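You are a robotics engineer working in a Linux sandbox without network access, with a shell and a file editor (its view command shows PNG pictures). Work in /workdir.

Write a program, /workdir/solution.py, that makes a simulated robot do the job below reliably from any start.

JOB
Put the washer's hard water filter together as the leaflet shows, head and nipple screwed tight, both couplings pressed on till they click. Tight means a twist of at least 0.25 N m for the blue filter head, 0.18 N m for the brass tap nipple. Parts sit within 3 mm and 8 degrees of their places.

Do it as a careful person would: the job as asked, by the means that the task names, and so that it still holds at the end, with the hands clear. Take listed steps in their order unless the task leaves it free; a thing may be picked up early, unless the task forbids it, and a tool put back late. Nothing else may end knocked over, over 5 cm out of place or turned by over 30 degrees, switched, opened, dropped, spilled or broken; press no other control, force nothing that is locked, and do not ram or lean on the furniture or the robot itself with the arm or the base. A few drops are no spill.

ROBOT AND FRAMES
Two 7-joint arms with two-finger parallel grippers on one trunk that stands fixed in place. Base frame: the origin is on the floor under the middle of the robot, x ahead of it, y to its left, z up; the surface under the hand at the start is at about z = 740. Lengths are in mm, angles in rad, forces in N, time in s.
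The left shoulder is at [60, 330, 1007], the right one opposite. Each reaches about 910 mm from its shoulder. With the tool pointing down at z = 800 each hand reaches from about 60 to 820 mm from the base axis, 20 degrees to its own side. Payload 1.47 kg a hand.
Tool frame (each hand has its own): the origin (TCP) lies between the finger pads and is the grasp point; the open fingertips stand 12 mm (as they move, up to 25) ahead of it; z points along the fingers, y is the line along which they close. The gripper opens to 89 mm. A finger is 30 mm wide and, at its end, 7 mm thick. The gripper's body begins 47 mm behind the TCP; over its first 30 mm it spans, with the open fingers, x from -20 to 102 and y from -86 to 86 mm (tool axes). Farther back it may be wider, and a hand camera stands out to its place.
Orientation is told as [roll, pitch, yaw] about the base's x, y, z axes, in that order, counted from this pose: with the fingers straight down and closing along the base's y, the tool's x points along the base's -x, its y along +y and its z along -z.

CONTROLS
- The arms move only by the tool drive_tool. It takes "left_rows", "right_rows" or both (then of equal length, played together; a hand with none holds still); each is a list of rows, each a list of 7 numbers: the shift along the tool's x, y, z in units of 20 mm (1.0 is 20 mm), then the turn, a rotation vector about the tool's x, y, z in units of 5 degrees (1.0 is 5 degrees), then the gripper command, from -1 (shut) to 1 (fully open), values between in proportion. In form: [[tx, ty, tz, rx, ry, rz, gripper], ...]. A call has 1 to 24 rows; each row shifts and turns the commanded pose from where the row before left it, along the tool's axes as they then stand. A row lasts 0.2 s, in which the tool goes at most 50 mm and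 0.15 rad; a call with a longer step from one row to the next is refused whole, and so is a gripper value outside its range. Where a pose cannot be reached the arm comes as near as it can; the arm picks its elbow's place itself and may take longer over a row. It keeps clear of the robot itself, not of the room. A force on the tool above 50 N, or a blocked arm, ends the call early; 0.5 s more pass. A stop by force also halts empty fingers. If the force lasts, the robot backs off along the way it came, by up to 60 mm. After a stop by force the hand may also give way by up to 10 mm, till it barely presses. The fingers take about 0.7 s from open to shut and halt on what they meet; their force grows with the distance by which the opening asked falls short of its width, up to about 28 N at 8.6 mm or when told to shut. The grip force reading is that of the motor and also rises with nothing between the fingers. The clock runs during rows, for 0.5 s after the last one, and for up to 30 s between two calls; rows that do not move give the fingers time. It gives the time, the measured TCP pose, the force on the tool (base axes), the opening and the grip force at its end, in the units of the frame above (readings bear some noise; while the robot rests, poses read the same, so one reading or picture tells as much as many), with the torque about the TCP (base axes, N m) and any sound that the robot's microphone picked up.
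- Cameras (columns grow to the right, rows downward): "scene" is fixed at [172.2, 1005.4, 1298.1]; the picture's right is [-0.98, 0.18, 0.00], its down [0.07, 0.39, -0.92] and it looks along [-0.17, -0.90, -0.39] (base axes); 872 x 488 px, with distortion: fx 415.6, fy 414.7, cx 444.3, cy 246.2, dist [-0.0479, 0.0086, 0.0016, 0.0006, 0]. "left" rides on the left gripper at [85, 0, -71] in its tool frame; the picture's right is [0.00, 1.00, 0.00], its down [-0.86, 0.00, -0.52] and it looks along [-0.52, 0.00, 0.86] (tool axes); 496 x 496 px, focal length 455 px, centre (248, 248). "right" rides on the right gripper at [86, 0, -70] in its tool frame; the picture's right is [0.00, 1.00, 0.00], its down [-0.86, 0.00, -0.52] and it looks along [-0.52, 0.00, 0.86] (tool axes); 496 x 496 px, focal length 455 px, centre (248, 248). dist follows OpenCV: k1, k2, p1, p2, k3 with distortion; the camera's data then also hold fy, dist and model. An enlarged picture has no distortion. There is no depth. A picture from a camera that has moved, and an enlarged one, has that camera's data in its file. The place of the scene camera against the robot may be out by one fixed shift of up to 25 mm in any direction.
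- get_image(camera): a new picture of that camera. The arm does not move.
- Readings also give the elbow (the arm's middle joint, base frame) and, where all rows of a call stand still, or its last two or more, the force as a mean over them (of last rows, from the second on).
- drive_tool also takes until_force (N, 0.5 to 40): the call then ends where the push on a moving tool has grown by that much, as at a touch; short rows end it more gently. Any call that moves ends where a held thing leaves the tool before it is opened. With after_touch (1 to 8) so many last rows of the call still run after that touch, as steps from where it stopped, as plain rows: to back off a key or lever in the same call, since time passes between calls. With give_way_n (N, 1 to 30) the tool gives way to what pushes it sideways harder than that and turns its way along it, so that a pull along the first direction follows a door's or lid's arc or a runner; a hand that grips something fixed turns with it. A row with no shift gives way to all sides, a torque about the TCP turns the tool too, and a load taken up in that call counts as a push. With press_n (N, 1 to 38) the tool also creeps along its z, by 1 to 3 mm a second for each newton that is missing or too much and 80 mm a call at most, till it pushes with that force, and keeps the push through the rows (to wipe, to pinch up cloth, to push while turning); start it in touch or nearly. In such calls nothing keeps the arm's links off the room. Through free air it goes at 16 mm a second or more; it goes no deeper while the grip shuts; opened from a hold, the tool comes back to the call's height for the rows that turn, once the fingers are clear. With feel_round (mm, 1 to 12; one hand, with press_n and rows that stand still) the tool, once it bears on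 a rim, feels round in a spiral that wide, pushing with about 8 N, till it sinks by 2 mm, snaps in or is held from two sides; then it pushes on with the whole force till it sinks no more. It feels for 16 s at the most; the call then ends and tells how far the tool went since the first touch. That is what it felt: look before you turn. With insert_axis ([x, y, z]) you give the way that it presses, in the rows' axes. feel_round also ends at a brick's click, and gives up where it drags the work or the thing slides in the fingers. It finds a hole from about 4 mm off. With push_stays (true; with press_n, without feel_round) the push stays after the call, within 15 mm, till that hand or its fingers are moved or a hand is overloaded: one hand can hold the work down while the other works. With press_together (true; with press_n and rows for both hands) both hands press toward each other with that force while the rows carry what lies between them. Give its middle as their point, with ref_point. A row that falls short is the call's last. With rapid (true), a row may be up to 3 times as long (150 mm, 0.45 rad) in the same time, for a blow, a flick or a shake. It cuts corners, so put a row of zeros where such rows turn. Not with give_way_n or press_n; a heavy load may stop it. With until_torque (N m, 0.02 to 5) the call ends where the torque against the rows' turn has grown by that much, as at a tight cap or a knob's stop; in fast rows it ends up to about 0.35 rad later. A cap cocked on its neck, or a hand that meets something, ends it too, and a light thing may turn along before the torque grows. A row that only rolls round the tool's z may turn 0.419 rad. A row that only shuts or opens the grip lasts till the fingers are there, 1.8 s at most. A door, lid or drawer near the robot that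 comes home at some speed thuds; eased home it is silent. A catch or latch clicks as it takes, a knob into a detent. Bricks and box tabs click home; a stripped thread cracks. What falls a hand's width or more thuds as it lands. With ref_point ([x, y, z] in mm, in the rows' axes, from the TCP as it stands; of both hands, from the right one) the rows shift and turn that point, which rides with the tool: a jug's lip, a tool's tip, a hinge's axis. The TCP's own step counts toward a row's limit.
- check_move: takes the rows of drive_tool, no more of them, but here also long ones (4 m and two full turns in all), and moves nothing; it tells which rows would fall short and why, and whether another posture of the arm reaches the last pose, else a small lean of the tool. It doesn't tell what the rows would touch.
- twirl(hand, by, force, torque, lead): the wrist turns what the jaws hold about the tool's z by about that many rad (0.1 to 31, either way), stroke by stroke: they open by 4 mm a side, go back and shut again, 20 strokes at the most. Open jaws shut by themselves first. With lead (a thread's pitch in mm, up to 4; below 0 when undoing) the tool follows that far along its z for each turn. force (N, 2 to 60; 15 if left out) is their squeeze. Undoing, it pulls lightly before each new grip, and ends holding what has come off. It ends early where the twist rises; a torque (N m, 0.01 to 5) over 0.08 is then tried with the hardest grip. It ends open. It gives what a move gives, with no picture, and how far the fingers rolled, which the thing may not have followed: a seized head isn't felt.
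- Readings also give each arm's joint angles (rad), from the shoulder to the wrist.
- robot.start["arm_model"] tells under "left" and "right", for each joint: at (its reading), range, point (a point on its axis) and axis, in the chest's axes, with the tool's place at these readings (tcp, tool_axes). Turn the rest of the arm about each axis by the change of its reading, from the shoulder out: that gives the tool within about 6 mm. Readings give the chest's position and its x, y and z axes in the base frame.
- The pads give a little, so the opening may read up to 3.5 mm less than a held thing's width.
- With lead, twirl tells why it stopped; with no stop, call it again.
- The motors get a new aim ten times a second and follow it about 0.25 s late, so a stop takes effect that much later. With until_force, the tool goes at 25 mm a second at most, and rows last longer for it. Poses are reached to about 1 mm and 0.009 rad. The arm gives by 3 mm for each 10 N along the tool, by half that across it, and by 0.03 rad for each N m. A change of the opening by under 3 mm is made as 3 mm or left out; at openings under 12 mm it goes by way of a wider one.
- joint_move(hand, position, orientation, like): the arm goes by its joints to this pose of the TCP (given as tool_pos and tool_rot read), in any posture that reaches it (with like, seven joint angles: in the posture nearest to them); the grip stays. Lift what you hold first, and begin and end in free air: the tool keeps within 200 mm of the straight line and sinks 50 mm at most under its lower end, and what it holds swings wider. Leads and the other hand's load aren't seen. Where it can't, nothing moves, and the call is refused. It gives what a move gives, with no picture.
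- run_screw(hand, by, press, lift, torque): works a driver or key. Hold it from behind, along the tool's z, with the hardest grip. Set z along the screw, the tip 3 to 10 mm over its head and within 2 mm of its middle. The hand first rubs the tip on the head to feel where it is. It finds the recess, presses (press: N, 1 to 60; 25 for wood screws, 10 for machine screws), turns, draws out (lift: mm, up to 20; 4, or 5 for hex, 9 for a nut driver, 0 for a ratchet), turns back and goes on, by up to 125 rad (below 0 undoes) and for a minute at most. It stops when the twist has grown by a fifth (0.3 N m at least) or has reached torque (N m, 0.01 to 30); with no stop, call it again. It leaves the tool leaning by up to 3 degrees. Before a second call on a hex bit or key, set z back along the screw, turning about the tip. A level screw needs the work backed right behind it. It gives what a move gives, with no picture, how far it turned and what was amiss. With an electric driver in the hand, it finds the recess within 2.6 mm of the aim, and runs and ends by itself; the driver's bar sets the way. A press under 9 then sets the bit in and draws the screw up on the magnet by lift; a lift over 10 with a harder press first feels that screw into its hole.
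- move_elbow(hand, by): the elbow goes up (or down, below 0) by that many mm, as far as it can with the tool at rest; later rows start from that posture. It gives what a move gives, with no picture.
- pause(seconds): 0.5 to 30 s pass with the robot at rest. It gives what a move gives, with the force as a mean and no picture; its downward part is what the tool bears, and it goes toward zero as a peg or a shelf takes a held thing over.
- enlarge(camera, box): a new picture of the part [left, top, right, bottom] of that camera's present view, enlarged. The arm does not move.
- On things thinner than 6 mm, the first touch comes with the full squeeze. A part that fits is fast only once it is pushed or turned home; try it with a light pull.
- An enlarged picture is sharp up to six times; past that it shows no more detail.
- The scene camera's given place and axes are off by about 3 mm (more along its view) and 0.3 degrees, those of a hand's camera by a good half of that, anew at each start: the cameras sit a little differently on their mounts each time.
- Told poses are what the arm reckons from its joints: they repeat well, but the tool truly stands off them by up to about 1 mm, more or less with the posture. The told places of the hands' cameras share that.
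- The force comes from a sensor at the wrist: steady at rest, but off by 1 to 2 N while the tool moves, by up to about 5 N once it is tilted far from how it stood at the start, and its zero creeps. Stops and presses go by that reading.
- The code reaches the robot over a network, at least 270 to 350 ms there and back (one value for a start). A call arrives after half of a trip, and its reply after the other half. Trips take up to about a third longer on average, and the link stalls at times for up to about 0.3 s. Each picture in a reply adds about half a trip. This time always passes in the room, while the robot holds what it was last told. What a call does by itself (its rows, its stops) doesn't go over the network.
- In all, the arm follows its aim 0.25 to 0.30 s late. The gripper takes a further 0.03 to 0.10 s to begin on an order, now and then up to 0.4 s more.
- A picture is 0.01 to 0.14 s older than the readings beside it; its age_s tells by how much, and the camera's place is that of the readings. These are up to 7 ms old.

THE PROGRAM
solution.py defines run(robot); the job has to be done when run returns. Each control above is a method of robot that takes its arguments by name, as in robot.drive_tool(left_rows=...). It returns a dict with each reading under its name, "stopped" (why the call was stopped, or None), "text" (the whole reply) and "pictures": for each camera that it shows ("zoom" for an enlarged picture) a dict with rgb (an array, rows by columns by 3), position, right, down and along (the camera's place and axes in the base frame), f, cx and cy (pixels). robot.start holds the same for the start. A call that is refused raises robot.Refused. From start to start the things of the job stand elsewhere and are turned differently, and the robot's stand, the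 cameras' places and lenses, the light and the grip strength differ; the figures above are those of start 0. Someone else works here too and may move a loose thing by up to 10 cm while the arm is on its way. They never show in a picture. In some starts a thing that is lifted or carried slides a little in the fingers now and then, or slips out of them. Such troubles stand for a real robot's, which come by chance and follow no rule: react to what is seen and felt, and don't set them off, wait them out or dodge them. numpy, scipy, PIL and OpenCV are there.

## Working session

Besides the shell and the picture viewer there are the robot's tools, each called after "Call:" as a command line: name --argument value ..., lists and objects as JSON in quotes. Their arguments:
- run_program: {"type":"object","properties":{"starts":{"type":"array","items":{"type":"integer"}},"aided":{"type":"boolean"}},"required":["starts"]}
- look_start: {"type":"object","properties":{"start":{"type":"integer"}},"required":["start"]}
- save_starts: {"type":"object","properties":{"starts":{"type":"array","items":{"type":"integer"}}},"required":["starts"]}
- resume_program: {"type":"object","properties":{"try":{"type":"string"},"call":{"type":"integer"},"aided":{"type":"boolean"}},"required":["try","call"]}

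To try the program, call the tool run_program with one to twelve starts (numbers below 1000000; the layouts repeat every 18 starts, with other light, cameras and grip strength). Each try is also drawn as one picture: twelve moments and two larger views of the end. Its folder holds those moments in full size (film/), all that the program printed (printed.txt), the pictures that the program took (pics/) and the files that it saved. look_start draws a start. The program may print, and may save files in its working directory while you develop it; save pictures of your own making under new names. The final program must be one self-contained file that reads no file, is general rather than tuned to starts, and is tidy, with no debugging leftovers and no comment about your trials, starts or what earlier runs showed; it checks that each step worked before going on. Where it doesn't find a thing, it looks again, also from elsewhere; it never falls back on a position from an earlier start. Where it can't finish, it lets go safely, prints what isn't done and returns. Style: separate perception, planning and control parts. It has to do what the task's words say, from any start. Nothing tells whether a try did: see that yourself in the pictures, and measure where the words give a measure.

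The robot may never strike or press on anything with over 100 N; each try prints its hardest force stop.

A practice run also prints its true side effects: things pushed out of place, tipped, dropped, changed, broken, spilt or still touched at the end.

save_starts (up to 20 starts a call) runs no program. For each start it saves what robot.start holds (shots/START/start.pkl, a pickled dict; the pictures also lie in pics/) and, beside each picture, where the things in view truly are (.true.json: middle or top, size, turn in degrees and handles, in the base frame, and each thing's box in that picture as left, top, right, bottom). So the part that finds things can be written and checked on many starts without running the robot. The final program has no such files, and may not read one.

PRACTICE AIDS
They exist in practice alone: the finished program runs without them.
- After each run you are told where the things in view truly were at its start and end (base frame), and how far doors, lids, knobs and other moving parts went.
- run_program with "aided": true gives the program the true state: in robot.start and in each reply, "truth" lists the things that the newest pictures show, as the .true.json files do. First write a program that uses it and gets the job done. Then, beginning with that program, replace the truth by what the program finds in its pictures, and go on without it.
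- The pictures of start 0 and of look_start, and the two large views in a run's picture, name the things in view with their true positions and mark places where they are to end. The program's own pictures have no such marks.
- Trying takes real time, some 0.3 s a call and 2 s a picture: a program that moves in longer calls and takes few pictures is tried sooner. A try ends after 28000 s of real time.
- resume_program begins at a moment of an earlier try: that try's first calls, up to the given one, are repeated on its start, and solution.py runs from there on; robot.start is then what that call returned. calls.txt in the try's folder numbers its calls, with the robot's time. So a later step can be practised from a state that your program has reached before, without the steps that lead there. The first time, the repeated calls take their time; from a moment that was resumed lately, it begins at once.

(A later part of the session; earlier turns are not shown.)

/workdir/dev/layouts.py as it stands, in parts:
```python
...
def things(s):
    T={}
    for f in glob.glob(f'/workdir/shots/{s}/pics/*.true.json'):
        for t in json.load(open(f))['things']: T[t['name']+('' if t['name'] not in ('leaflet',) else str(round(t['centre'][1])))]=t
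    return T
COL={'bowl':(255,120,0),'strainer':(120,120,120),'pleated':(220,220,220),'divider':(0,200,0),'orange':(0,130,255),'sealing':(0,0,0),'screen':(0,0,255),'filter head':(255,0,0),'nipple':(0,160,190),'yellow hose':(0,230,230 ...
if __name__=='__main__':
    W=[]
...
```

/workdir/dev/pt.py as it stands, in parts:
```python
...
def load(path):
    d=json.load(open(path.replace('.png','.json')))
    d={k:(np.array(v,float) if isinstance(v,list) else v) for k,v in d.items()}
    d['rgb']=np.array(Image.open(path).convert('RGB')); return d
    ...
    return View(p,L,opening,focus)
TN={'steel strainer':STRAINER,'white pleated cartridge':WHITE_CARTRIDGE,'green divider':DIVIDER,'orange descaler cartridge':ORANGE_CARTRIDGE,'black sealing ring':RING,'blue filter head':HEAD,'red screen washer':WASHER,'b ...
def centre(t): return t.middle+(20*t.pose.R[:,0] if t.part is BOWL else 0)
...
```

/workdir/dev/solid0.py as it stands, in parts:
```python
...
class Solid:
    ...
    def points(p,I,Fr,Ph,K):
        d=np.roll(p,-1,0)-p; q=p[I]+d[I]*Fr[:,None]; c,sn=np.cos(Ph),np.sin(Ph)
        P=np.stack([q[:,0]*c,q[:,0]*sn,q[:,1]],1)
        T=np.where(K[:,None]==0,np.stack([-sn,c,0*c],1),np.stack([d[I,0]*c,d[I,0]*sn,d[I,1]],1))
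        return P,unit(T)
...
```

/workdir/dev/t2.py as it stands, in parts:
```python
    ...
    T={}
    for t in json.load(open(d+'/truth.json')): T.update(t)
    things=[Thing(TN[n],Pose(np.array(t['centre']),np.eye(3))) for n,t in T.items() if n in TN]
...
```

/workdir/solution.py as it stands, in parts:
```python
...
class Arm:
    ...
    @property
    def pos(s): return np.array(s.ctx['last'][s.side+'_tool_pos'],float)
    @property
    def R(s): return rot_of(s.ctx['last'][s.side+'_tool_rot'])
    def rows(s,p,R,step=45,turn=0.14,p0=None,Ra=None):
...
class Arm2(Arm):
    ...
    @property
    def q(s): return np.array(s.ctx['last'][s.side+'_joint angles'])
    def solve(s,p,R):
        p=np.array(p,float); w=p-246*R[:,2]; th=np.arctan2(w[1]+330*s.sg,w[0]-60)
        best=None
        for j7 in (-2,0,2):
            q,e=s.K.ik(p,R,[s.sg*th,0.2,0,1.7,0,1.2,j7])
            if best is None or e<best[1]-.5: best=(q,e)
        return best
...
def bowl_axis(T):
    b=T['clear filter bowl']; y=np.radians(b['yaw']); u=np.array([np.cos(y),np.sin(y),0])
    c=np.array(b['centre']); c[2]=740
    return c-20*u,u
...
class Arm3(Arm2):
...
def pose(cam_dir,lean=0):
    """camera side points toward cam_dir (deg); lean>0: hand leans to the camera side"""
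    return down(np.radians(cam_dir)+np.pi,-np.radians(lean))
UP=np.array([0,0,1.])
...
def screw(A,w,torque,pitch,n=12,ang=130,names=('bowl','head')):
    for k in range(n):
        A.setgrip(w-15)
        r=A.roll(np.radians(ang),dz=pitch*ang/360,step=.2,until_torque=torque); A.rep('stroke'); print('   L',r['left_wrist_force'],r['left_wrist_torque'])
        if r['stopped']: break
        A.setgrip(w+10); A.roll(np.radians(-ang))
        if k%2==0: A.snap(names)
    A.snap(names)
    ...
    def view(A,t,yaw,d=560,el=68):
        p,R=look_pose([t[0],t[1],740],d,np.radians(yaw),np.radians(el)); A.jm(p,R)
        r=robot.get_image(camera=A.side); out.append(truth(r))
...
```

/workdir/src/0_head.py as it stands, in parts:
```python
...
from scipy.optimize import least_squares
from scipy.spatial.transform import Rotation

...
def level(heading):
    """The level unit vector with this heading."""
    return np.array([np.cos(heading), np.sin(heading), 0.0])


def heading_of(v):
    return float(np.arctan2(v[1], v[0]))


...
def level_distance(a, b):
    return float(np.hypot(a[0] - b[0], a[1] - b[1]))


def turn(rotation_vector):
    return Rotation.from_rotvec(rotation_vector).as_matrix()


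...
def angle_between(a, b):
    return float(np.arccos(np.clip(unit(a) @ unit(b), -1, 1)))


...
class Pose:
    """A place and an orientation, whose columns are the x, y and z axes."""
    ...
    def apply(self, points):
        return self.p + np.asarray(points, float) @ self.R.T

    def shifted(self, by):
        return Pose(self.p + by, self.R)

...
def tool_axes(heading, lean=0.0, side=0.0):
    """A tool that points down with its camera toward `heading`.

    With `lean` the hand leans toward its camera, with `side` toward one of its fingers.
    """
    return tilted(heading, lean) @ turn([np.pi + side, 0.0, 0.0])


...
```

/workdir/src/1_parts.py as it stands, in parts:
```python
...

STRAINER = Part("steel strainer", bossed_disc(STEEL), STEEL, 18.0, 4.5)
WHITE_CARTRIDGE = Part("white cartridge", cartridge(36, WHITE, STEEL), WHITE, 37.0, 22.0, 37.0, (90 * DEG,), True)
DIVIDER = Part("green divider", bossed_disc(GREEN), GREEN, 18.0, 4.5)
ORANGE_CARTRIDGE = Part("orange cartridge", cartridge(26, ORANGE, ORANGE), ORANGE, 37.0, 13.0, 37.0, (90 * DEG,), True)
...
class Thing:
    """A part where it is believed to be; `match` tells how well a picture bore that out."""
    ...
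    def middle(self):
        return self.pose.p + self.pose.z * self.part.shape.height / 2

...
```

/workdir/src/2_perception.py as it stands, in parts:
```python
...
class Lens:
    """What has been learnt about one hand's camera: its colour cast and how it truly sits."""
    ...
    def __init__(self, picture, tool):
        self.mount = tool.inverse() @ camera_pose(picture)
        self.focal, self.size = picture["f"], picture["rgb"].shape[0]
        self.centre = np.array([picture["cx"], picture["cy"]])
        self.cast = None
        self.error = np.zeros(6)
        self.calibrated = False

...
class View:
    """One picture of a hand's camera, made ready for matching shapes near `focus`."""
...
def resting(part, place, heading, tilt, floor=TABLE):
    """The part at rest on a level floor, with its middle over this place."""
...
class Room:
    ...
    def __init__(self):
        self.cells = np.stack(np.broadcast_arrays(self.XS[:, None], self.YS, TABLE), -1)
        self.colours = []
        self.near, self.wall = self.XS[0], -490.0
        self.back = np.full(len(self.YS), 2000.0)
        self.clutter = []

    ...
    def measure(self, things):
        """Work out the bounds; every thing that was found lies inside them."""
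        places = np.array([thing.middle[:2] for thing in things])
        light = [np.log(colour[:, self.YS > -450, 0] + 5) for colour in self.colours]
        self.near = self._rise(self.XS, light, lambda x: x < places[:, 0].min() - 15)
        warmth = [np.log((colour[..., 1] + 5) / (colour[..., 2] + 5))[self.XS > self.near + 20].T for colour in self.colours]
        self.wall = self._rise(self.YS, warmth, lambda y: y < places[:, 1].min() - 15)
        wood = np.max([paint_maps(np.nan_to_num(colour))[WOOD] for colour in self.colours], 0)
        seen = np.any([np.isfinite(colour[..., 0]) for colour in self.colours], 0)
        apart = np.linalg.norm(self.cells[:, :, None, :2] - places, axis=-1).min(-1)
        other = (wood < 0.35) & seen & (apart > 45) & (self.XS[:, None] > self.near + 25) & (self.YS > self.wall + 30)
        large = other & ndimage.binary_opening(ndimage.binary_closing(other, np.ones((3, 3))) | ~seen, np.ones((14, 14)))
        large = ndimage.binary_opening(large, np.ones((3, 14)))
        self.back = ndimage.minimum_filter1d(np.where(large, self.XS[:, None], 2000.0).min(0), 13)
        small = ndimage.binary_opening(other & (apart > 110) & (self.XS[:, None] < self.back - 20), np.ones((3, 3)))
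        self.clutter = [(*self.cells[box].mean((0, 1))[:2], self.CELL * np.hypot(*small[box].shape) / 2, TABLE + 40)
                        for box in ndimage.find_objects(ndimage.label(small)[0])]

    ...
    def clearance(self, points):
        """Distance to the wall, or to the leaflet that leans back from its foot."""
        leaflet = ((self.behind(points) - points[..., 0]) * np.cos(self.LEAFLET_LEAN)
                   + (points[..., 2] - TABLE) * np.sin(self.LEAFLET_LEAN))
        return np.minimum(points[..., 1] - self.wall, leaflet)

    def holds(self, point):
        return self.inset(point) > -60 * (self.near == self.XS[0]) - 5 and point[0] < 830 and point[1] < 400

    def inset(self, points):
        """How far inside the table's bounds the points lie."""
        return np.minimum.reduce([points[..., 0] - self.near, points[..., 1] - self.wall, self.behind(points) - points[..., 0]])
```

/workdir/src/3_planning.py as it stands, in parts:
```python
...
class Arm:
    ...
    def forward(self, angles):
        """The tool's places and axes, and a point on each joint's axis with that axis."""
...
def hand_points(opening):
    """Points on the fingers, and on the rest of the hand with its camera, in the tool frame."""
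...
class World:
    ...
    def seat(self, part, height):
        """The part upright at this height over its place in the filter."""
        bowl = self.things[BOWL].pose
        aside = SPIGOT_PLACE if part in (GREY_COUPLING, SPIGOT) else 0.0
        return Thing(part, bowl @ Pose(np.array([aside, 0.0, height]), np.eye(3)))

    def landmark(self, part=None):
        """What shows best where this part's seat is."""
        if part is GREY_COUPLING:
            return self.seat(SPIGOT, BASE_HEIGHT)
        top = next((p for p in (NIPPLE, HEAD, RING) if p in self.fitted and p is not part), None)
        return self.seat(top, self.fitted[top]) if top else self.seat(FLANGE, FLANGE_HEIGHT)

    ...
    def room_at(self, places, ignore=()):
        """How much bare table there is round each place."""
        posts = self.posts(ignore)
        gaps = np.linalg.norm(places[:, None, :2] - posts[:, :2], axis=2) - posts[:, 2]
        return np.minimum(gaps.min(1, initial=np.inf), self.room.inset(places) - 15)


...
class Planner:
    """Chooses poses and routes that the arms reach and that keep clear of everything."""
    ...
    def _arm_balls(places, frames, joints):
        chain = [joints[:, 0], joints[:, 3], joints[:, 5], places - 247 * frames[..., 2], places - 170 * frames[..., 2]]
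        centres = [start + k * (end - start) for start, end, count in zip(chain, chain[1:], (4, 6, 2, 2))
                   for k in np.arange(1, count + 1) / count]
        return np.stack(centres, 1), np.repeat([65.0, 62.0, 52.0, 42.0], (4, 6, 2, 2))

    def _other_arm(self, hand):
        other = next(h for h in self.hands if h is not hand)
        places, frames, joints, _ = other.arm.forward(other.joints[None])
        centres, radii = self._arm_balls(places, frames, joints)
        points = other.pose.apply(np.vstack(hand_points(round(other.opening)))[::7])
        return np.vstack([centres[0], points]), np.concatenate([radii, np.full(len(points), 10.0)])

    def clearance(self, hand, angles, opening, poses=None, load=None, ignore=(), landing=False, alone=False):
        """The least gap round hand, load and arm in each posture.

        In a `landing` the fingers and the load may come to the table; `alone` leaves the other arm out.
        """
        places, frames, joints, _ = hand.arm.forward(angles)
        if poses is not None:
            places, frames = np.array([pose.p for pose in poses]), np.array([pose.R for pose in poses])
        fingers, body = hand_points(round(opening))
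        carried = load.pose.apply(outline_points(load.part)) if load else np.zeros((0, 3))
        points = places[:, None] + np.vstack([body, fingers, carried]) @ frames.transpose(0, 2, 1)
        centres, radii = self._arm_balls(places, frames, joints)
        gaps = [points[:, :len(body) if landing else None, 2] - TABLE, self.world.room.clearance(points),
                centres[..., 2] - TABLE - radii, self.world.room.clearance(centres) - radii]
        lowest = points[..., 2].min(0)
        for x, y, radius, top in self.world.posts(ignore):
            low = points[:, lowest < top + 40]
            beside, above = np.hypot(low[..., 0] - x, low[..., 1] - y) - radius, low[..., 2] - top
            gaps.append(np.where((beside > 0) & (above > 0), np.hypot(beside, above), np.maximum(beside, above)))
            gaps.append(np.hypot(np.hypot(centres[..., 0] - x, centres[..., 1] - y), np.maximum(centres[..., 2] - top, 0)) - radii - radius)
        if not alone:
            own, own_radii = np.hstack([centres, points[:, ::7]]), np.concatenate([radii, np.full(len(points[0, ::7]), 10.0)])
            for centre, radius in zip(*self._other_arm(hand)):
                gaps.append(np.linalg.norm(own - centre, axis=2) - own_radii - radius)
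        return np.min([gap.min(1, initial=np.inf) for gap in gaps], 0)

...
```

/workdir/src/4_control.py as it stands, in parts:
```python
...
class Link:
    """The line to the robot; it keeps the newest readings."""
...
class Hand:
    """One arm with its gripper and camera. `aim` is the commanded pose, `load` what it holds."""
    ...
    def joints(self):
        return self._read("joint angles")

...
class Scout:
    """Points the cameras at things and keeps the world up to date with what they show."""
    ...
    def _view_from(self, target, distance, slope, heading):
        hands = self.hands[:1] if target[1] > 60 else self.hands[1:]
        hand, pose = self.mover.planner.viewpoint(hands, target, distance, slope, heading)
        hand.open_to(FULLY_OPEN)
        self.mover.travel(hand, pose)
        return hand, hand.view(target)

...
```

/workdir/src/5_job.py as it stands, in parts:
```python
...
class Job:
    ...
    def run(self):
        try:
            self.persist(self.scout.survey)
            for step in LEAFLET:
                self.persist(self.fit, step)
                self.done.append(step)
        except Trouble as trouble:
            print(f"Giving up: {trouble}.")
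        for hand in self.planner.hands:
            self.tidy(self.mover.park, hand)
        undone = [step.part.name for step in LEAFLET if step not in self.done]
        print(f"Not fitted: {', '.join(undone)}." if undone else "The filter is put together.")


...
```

```bash
cd /workdir && python3 - <<'EOF'
s=open('src/2_perception.py').read()
s=s.replace("        return self.inset(point) > -60 * (self.near == self.XS[0]) - 5 and point[0] < 830 and point[1] < 400\n",
"        \"\"\"Whether a part may lie here.\"\"\"\n        return self.inset(point) > -self.doubt and point[0] < 830 and point[1] < 400\n")
s=s.replace("        self.near, self.wall = self.XS[0], -490.0\n","        self.near, self.wall, self.doubt = 250.0, -490.0, 90.0\n")
s=s.replace("        places = np.array([thing.middle[:2] for thing in things])\n","        places = np.array([thing.middle[:2] for thing in things])\n        self.doubt = 5.0\n")
open('src/2_perception.py','w').write(s)
EOF
cat > dev/trace.py <<'EOF'


# ---------------- dev trace ----------------
import pickle as _pk, time as _tm, traceback as _tb, json as _js
np.set_printoptions(precision=1, suppress=True, linewidth=200)
_L = open("log.txt", "w"); _S = {"n": 0, "pic": 0, "truth": {}, "fits": [], "depth": 0, "clock": 0}
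_TN = {'steel strainer': STRAINER, 'white pleated cartridge': WHITE_CARTRIDGE, 'green divider': DIVIDER, 'orange descaler cartridge': ORANGE_CARTRIDGE, 'black sealing ring': RING, 'blue filter head': HEAD, 'red screen washer': WASHER, 'brass tap nipple': NIPPLE, 'yellow hose coupling': YELLOW_COUPLING, 'grey hose coupling': GREY_COUPLING, 'clear filter bowl': BOWL}
def _log(*a):
    print(f"{_S['n']:4d} {_S['clock']:6.1f}", *a, file=_L, flush=True)
_call = Link.call
def _traced(self, control, **k):
    try:
        r = _call(self, control, **k)
    except Trouble as e:
        _log("REFUSED", control, e); raise
    _S["n"] += 1; _S["clock"] = r.get("clock", _S["clock"])
    if control in ("get_image", "enlarge"):
        _S["pic"] += 1
        t = r.get("truth") or []
        t = t["things"] if isinstance(t, dict) else t
        _S["truth"] = {_TN[x["name"]]: x for x in t if x["name"] in _TN}
        return r
    side = k.get("hand") or ("left" if "left_rows" in k else "right")
    extra = [l for l in r["text"].split("\n") if l and not l.startswith(("left_", "right_", "chest", "clock", "head pan", "left joints", "right joints"))]
    rows = k.get(side + "_rows"); R = Rotation.from_euler("xyz", r[side + "_tool_rot"]).as_matrix() @ TOOL_DOWN
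    what = f"rows{len(rows)} g{(rows[-1][6] + 1) * 44.5:.0f}" + "".join(f" {a[6]}{v:.2g}" for a, v in k.items() if a.startswith("until")) if rows else control[:5]
    dq = f" dq{np.abs(np.array(k['like']) - r[side + '_joint angles']).max():.2f}" if "like" in k else ""
    _log("   ", side[0].upper(), what, r[side + "_tool_pos"], f"h{heading_of(R[:, 0]) / DEG:.0f} l{angle_between(-R[:, 2], UP) / DEG:.0f}{dq}", "F", r[side + "_wrist_force"], "T", r[side + "_wrist_torque"], "o", r[side + "_opening"], " | ".join(e[:150] for e in extra))
    return r
Link.call = _traced
_vinit = View.__init__
def _vi(self, picture, lens, opening, focus):
    self.rec = dict(pic=_S["pic"], mount=(lens.mount.p, lens.mount.R), cast=lens.cast, error=lens.error, calibrated=lens.calibrated, opening=opening, focus=focus, covers=None)
    self.truth = _S["truth"]; _vinit(self, picture, lens, opening, focus); self.rec["covers"] = []
View.__init__ = _vi
_vc = View.cover
def _cover(self, points, margin=0.0):
    if self.rec["covers"] is not None: self.rec["covers"].append((points, margin))
    _vc(self, points, margin)
View.cover = _cover
def _flat(t): return (t.part.name, t.pose.p, t.pose.R, t.match)
def _wrapfit(name):
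    f = globals()[name]
    def g(view, thing, *a):
        _S["depth"] += 1
        try: out = f(view, thing, *a)
        finally: _S["depth"] -= 1
        if _S["depth"]: return out
        w, b = out, thing
        if name == "fit_in_hand": w, b = (Thing(t.part, view.tool @ t.pose) for t in (out, thing))
        part = BOWL if out.part in (FLANGE, SPIGOT) else out.part
        t = view.truth.get(part); note = ""
        if t:
            c = np.array(t["centre"], float); m = w.middle
            if part is BOWL:
                c = c + (36 if out.part is SPIGOT else -20) * level(t["yaw"] * DEG); c[2] = m[2]
            note = f"err {m - c} true tilt {t['tilt']}" + (f" yaw {t['yaw']}" if part is BOWL else "")
        _log(f"  {name} p{view.rec['pic']} {out.part.name} m{out.match:.2f} at {w.middle} tilt {w.tilt / DEG:.1f} h{w.heading / DEG:.0f} moved {w.middle - b.middle}", note)
        _S["fits"].append(dict(view.rec, fn=name, thing=_flat(thing), args=a, out=_flat(out), truth=t))
        return out
    globals()[name] = g
for _n in ("identify", "recheck", "fit_landmark", "fit_in_hand", "fit_height"): _wrapfit(_n)
def _show(x):
    if isinstance(x, Step): return x.part.name
    if isinstance(x, Part): return x.name
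    if isinstance(x, Hand): return x.side
    if isinstance(x, Thing): return f"{x.part.name}@{x.middle} t{x.tilt / DEG:.0f} h{x.heading / DEG:.0f}"
    if isinstance(x, Grasp): return f"{x.hand.side} {x.load.part.name} cost {x.cost:.1f}"
    return ""
def _wrapm(cls, name):
    f = getattr(cls, name)
    def g(self, *a):
        _log(f"{name.upper()}", *map(_show, a))
        try: return f(self, *a)
        except Trouble as e:
            if not getattr(e, "told", 0): _log("TROUBLE", type(e).__name__, e); e.told = 1
            raise
    setattr(cls, name, g)
for _c, _ns in ((Job, "fit station_bowl"), (Worker, "take set_down seat screw steady_bowl make_safe"), (Scout, "survey")):
    for _n in _ns.split(): _wrapm(_c, _n)
_cal = Lens.calibrate
def _calib(self, s):
    r = _cal(self, s); _log("CALIBRATED", f"{r:.2f}", self.error[:3], self.error[3:] * 1000); return r
Lens.calibrate = _calib
def run(robot):
    job = Job(robot); job.TRIES = _TRIES
    try: job.run()
    except Exception:
        _log("CRASH", _tb.format_exc()); print(_tb.format_exc()[-900:])
    r = job.world.room
    _log("END", [s.part.name for s in job.done], f"cpu {_tm.process_time():.0f}")
    _pk.dump(dict(fits=_S["fits"], room=(r.near, r.wall, r.back, r.clutter)), open("fits.pkl", "wb"))
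EOF
cat > dev/build.sh <<'EOF'
#!/bin/bash
# usage: build.sh [tries]  (no argument: the clean program)
cd /workdir; cat src/[0-5]_*.py > solution.py
if [ -n "$1" ]; then cat dev/trace.py >> solution.py; echo "_TRIES = $1" >> solution.py; fi
python3 -c "import ast,sys; ast.parse(open('/workdir/solution.py').read())" && wc -l solution.py
EOF
chmod +x dev/build.sh; dev/build.sh 3
cat > dev/fake.py <<'EOF'
"""kinematic dry run of the job's planning, with true places in place of pictures"""
import pickle,sys,json,glob,time
for f in sorted(glob.glob('/workdir/src/[0-5]_*.py')): exec(compile(open(f).read(),f,'exec'))
np.set_printoptions(precision=0,suppress=True,linewidth=200)
TN={'steel strainer':STRAINER,'white pleated cartridge':WHITE_CARTRIDGE,'green divider':DIVIDER,'orange descaler cartridge':ORANGE_CARTRIDGE,'black sealing ring':RING,'blue filter head':HEAD,'red screen washer':WASHER,'brass tap nipple':NIPPLE,'yellow hose coupling':YELLOW_COUPLING,'grey hose coupling':GREY_COUPLING,'clear filter bowl':BOWL}
ROOMS=pickle.load(open('/workdir/dev/rooms.pkl','rb'))
def truth(l):
    T={}
    for f in glob.glob(f'/workdir/shots/{l}/pics/*.true.json'):
        for t in json.load(open(f))['things']: T[t['name']]=t
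    for d in glob.glob('/workdir/runs/016_*'):
        if int(d[-2:])%18==l:
            for t in json.load(open(d+'/truth.json')): T.update(t)
    return T
class Fake:
    class Refused(Exception): pass
    def __init__(s,l):
        s.start=pickle.load(open(f'/workdir/shots/{l}/start.pkl','rb')); s.r=dict(s.start); s.n=0
    def put(s,side,pose,q):
        s.r=dict(s.r); s.r[side+'_tool_pos']=pose.p; s.r[side+'_tool_rot']=Rotation.from_matrix(pose.R@TOOL_DOWN).as_euler('xyz'); s.r[side+'_joint angles']=q; s.r['stopped']=None; s.r['text']='click'; return s.r
    def joint_move(s,hand,position,orientation,like):
        s.n+=1; return s.put(hand,Pose(np.array(position),Rotation.from_euler('xyz',orientation).as_matrix()@TOOL_DOWN),like)
    def pause(s,seconds): s.r['right_wrist_torque']=[0,0,.4]; return s.r
    def drive_tool(s,**k):
        side='left' if 'left_rows' in k else 'right'; h=s.hands[side=='right']; p=h.aim
        for r in k[side+'_rows']:
            assert np.linalg.norm(r[:3])*20<=50 and np.linalg.norm(r[3:6])*5*DEG<=.15
            p=p@Pose(np.array(r[:3])*20,turn(np.array(r[3:6])*5*DEG))
        q,c=h.arm.solve([p])
        if not np.isfinite(c[0]): print('   unreachable row',side,p.p)
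        w=(r[6]+1)*44.5; o=s.r[side+'_opening']; s.put(side,p,q[0])
        s.r[side+'_opening']=max(w,s.w.get(side,0)) if w<o else w
        if 'until_torque' in k: s.r['stopped']='torque'
        return s.r
def dry(l,seed,verbose=False,jitter=0):
    rng=np.random.default_rng(seed); rob=Fake(l); job=Job(rob); rob.hands=job.planner.hands; rob.w={}; W=job.world; notes=[]
    def survey():
        for x,y,h in Scout.SURVEY: job.scout._view_from(np.array([x,y,TABLE]),560,66*DEG,h*DEG)
        for n,t in truth(l).items():
            if n in TN:
                p=TN[n]; c=np.array(t['centre'])
                W.things[p]=resting(p,c-20*level(t['yaw']*DEG),t['yaw']*DEG,0) if p is BOWL else resting(p,c,rng.uniform(-np.pi,np.pi)*(t['tilt']>30),t['tilt']*DEG,753. if p is RING else TABLE)
        P=np.array([t.middle for t in W.things.values()]); r=W.room
        r.near,r.wall,r.back,r.clutter=ROOMS.get(l,(P[:,0].min()-45,P[:,1].min()-70,r.back*0+P[:,0].max()+55,[]))
        for p in list(W.things):
            if jitter and p is not RING and rng.random()<jitter:
                for _ in range(50):
                    d=level(rng.uniform(0,7))*rng.uniform(30,100); t=W.things[p]
                    if W.room_at((t.middle+d)[None],[p])[0]>(70 if p is BOWL else 40) and min(level_distance(t.middle+d,h.arm.shoulder) for h in rob.hands)<700: W.things[p]=replace(t,pose=t.pose.shifted(d)); break
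    job.scout.survey=survey
    Hand.view=lambda *a:None
    job.scout.locate=lambda p:W.things[p]
    job.scout.confirm=lambda h,p:W.things[p]
    job.scout.sight_landmark=lambda h,p=None:(None,W.landmark(p))
    job.scout.sight_load=lambda h:None
    job.scout.sight_seated=lambda h,st:W.seat(st.part,W.fitted[st.part] if not h.link.robot.w.get('screwed') else st.home)
    Lens.calibrate=lambda s,x:setattr(s,'calibrated',True)
    co=getattr(Hand,'_co',Hand.close_on); Hand._co=co
    def close_on(s,w): rob.w[s.side]=w; return co(s,w)
    Hand.close_on=close_on
    tk=job.worker.take
    def take(g):
        t=W.things[g.load.part]; notes.append(f"{g.load.part.name.split()[0][:4] if g.load.part not in(HEAD,BOWL) else g.load.part.name[7:]}:{g.hand.side[0]}{angle_between(-g.pose.z,UP)/DEG:.0f}/{g.cost:.0f}"); tk(g)
    job.worker.take=take
    sc=job.worker.screw
    def screw(st): sc(st); W.fitted[st.part]=st.home
    job.worker.screw=screw
    job.TRIES=2; t0=time.time()
    import io,contextlib
    o=io.StringIO()
    with contextlib.redirect_stdout(o): job.run()
    b=W.things[BOWL]
    print(l,'OK ' if len(job.done)==10 else 'FAIL',f'{time.time()-t0:.0f}s jm{rob.n} st{b.pose.p[:2]}{b.heading/DEG:.0f}',' '.join(notes),'' if o.getvalue().startswith('The filter') else '\n   '+o.getvalue().replace('\n',' | '),flush=True)
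    return job
if __name__=='__main__':
    for l in eval(sys.argv[1]):
        if all(n in truth(l) for n in TN): dry(l,int(sys.argv[2]) if len(sys.argv)>2 else 0,jitter=float(sys.argv[3]) if len(sys.argv)>3 else 0)
        else: print(l,'missing',[n for n in TN if n not in truth(l)])
EOF
OMP_NUM_THREADS=1 OPENBLAS_NUM_THREADS=1 python3 dev/fake.py "[0,1,2]"
```

```text
1962 solution.py
0 FAIL 6s jm43 st[520.  60.]65 bowl:r0/0 stee:l0/0 whit:r6/3 gree:l12/3 oran:r0/1 seal:l0/0 head:r0/0 
   Trying again: no way to turn the part. | Trying again: no way to turn the part. | Giving up: too many tries. | Not fitted: filter head, screen washer, tap nipple, yellow coupling, grey coupling. | 
1 FAIL 5s jm36 st[420. -40.]65 bowl:l0/0 stee:r0/0 whit:r0/1 gree:r12/3 oran:r0/0 seal:l0/0 head:l0/1 
   Trying again: no way to turn the part. | Trying again: no way to turn the part. | Giving up: too many tries. | Not fitted: filter head, screen washer, tap nipple, yellow coupling, grey coupling. | 
2 FAIL 5s jm39 st[440. 120.]65 bowl:r0/0 stee:r0/1 whit:l6/1 gree:r0/1 oran:l0/0 seal:l0/0 head:r0/0 
   Trying again: no way to turn the part. | Trying again: no way to turn the part. | Giving up: too many tries. | Not fitted: filter head, screen washer, tap nipple, yellow coupling, grey coupling. | 
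```

```bash
cd /workdir && wc -l src/* && cat > /tmp/d.py <<'EOF'
import sys; sys.argv=['x']; __name__='d'
exec(open('/workdir/dev/fake.py').read())
ss=Planner.stroke_start
def dbg(self,hand,grip):
    poses=[Pose(grip,tool_axes(h)) for h in HEADINGS]; q,c=hand.arm.solve(poses)
    print('cost',c); print('gap',self.clearance(hand,q,66,poses,ignore=[BOWL])); print('alone',self.clearance(hand,q,66,poses,ignore=[BOWL],alone=True)); print(q[:,6]/DEG)
    raise SystemExit
Planner.stroke_start=dbg
dry(1,0)
EOF
python3 /tmp/d.py
```

```text
  117 src/0_head.py
  264 src/1_parts.py
  444 src/2_perception.py
  457 src/3_planning.py
  481 src/4_control.py
  106 src/5_job.py
 1869 total
```

```bash
cd /workdir && sed -i 's/^def dbg(self,hand,grip):/def dbg(self,hand,grip):\n    sys.stdout=sys.__stdout__/' /tmp/d.py && python3 /tmp/d.py
```

```text
cost [ 0.  0.  0.  0.  0.  0.  0.  0.  0.  0.  0.  0.  0.  1. inf inf  1.  0.  0.  0.  0.  0.  0.  0.]
gap [ -4.  -1.   2.   6.  -4. -12.   0.   7.   6.   5.  -3.  -7.  -0.  -1.   3.  13.  25.  34.  24.  13.   5.   2.  -4.  -3.]
alone [106. 106. 106. 106. 106. 106. 106. 106. 106. 106. 106. 106. 106. 106. 106. 106. 106. 106. 106. 106. 106. 106. 106. 106.]
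[  39.   24.    9.   -6.  -21.  -36.  -51.  -66.  -81.  -96. -111. -126. -141. -156. -171.  174.  159.  144.  129.  114.   99.   84.   69.   54.]
```

```bash
cd /workdir && python3 - <<'EOF'
s=open('src/3_planning.py').read()
a=s.index('    def _other_arm'); b=s.index('    def clearance')
s=s[:a]+'''    def _gaps_to_other_arm(self, hand, points, centres, radii):
        other = next(h for h in self.hands if h is not hand)
        (its_centres,), its_radii = self._arm_balls(*other.arm.forward(other.joints[None])[:3])
        its_hand = cKDTree(other.pose.apply(np.vstack(hand_points(round(other.opening)))))
        gaps = [its_hand.query(points, distance_upper_bound=80)[0] - 6, its_hand.query(centres)[0] - radii]
        for centre, radius in zip(its_centres, its_radii):
            gaps.append(np.linalg.norm(points[:, ::3] - centre, axis=2) - radius)
            gaps.append(np.linalg.norm(centres - centre, axis=2) - radius - radii)
        return gaps

'''+s[b:]
a=s.index('            own, own_radii'); b=s.index('        return np.min([gap.min')
s=s[:a]+"            gaps += self._gaps_to_other_arm(hand, points, centres, radii)\n"+s[b:]
open('src/3_planning.py','w').write(s)
s=open('src/0_head.py').read()
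s=s.replace("from scipy.spatial.transform","from scipy.spatial import cKDTree\nfrom scipy.spatial.transform")
open('src/0_head.py','w').write(s)
EOF
export OMP_NUM_THREADS=1 OPENBLAS_NUM_THREADS=1; python3 /tmp/d.py | head -2; (python3 dev/fake.py "range(9)" > /tmp/f1 &  python3 dev/fake.py "range(9,18)" > /tmp/f2; wait; cat /tmp/f1 /tmp/f2)
```

```text
cost [ 0.  0.  0.  0.  0.  0.  0.  0.  0.  0.  0.  0.  0.  1. inf inf  1.  0.  0.  0.  0.  0.  0.  0.]
gap [-2. -3.  1.  3.  1. -2.  1. -1. -2. -2. -1. -2. -2. -3.  1. 12. 21. 18.  9. -1. -2. -2. -1. -2.]
0 FAIL 3s jm43 st[520.  60.]65 bowl:r0/0 stee:l0/0 whit:r6/3 gree:l12/3 oran:r0/1 seal:l0/0 head:r0/0 
   Trying again: no way to turn the part. | Trying again: no way to turn the part. | Giving up: too many tries. | Not fitted: filter head, screen washer, tap nipple, yellow coupling, grey coupling. | 
1 FAIL 3s jm36 st[420. -40.]65 bowl:l0/0 stee:r0/0 whit:r0/1 gree:r12/3 oran:r0/0 seal:l0/0 head:l0/1 
   Trying again: no way to turn the part. | Trying again: no way to turn the part. | Giving up: too many tries. | Not fitted: filter head, screen washer, tap nipple, yellow coupling, grey coupling. | 
2 FAIL 3s jm39 st[440. 120.]65 bowl:r0/0 stee:r0/1 whit:l6/1 gree:r0/1 oran:l0/0 seal:l0/0 head:r0/0 
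   Trying again: no way to turn the part. | Trying again: no way to turn the part. | Giving up: too many tries. | Not fitted: filter head, screen washer, tap nipple, yellow coupling, grey coupling. | 
3 FAIL 3s jm39 st[ 460. -180.]65 bowl:l0/0 stee:r0/3 whit:r0/0 gree:r0/0 oran:l6/1 seal:l0/0 head:l0/1 
   Trying again: no way to turn the part. | Trying again: no way to turn the part. | Giving up: too many tries. | Not fitted: filter head, screen washer, tap nipple, yellow coupling, grey coupling. | 
4 FAIL 3s jm31 st[540.  60.]65 bowl:r0/0 stee:r0/0 whit:r6/2 gree:r0/0 oran:r6/2 seal:r0/0 head:r6/2 
   Trying again: no way to turn the part. | Trying again: no way to turn the part. | Giving up: too many tries. | Not fitted: filter head, screen washer, tap nipple, yellow coupling, grey coupling. | 
5 FAIL 3s jm39 st[540.  60.]65 bowl:r0/1 stee:l0/0 whit:l6/1 gree:l0/1 oran:l0/0 seal:r10/8 head:r0/0 
   Trying again: no way to turn the part. | Trying again: no way to turn the part. | Giving up: too many tries. | Not fitted: filter head, screen washer, tap nipple, yellow coupling, grey coupling. | 
6 FAIL 3s jm40 st[480.  60.]65 bowl:r0/0 stee:l0/1 whit:r0/0 gree:l0/1 oran:l0/0 seal:l0/3 head:r0/0 
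   Trying again: no way to turn the part. | Trying again: no way to turn the part. | Giving up: too many tries. | Not fitted: filter head, screen washer, tap nipple, yellow coupling, grey coupling. | 
7 FAIL 3s jm38 st[ 520. -120.]65 bowl:r0/0 stee:l0/1 whit:l0/0 gree:r0/2 oran:r0/0 seal:l0/4 head:r0/0 
   Trying again: no way to turn the part. | Trying again: no way to turn the part. | Giving up: too many tries. | Not fitted: filter head, screen washer, tap nipple, yellow coupling, grey coupling. | 
8 FAIL 3s jm39 st[ 500. -120.]65 bowl:l0/0 stee:l0/0 whit:r0/0 gree:r6/2 oran:r0/0 seal:l0/0 head:r0/0 
   Trying again: no way to turn the part. | Trying again: no way to turn the part. | Giving up: too many tries. | Not fitted: filter head, screen washer, tap nipple, yellow coupling, grey coupling. | 
9 FAIL 3s jm40 st[380. 180.]65 bowl:r0/1 stee:r0/2 whit:l0/1 gree:r0/3 oran:l0/0 seal:l0/0 head:r0/0 
   Trying again: no way to turn the part. | Trying again: no way to turn the part. | Giving up: too many tries. | Not fitted: filter head, screen washer, tap nipple, yellow coupling, grey coupling. | 
10 FAIL 3s jm40 st[560.  80.]65 bowl:l0/0 stee:r0/1 whit:l0/0 gree:l6/2 oran:l0/1 seal:r0/0 head:r0/0 
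   Trying again: no way to turn the part. | Trying again: no way to turn the part. | Giving up: too many tries. | Not fitted: filter head, screen washer, tap nipple, yellow coupling, grey coupling. | 
11 FAIL 3s jm42 st[420.  40.]65 bowl:l0/0 stee:l0/0 whit:r0/1 gree:l0/1 oran:l0/0 seal:l0/0 head:r6/2 
   Trying again: no way to turn the part. | Trying again: no way to turn the part. | Giving up: too many tries. | Not fitted: filter head, screen washer, tap nipple, yellow coupling, grey coupling. | 
12 FAIL 3s jm41 st[440. 140.]65 bowl:r0/0 stee:l0/0 whit:r0/0 gree:l0/1 oran:r0/1 seal:l0/0 head:r6/2 
   Trying again: no way to turn the part. | Trying again: no way to turn the part. | Giving up: too many tries. | Not fitted: filter head, screen washer, tap nipple, yellow coupling, grey coupling. | 
13 FAIL 3s jm39 st[420. 140.]65 bowl:r0/0 stee:l0/0 whit:r0/0 gree:l6/2 oran:l0/0 seal:l0/0 head:l0/1 
   Trying again: no way to turn the part. | Trying again: no way to turn the part. | Giving up: too many tries. | Not fitted: filter head, screen washer, tap nipple, yellow coupling, grey coupling. | 
14 FAIL 3s jm41 st[460.  80.]65 bowl:l0/0 stee:l6/2 whit:l6/1 gree:l0/1 oran:l0/0 seal:l0/0 head:r0/1 
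   Trying again: no way to turn the part. | Trying again: no way to turn the part. | Giving up: too many tries. | Not fitted: filter head, screen washer, tap nipple, yellow coupling, grey coupling. | 
15 FAIL 3s jm38 st[520.  40.]65 bowl:r0/0 stee:l0/1 whit:l0/1 gree:l0/0 oran:r0/1 seal:r0/0 head:l0/1 
   Trying again: no way to turn the part. | Trying again: no way to turn the part. | Giving up: too many tries. | Not fitted: filter head, screen washer, tap nipple, yellow coupling, grey coupling. | 
16 FAIL 3s jm40 st[360. 180.]65 bowl:r0/1 stee:l0/0 whit:r0/1 gree:l6/2 oran:l0/0 seal:r0/0 head:l0/1 
   Trying again: no way to turn the part. | Trying again: no way to turn the part. | Giving up: too many tries. | Not fitted: filter head, screen washer, tap nipple, yellow coupling, grey coupling. | 
17 FAIL 3s jm39 st[460. -40.]65 bowl:l0/0 stee:l0/0 whit:r0/0 gree:r0/0 oran:r0/1 seal:l0/0 head:r12/4 
   Trying again: no way to turn the part. | Trying again: no way to turn the part. | Giving up: too many tries. | Not fitted: filter head, screen washer, tap nipple, yellow coupling, grey coupling. | 
```

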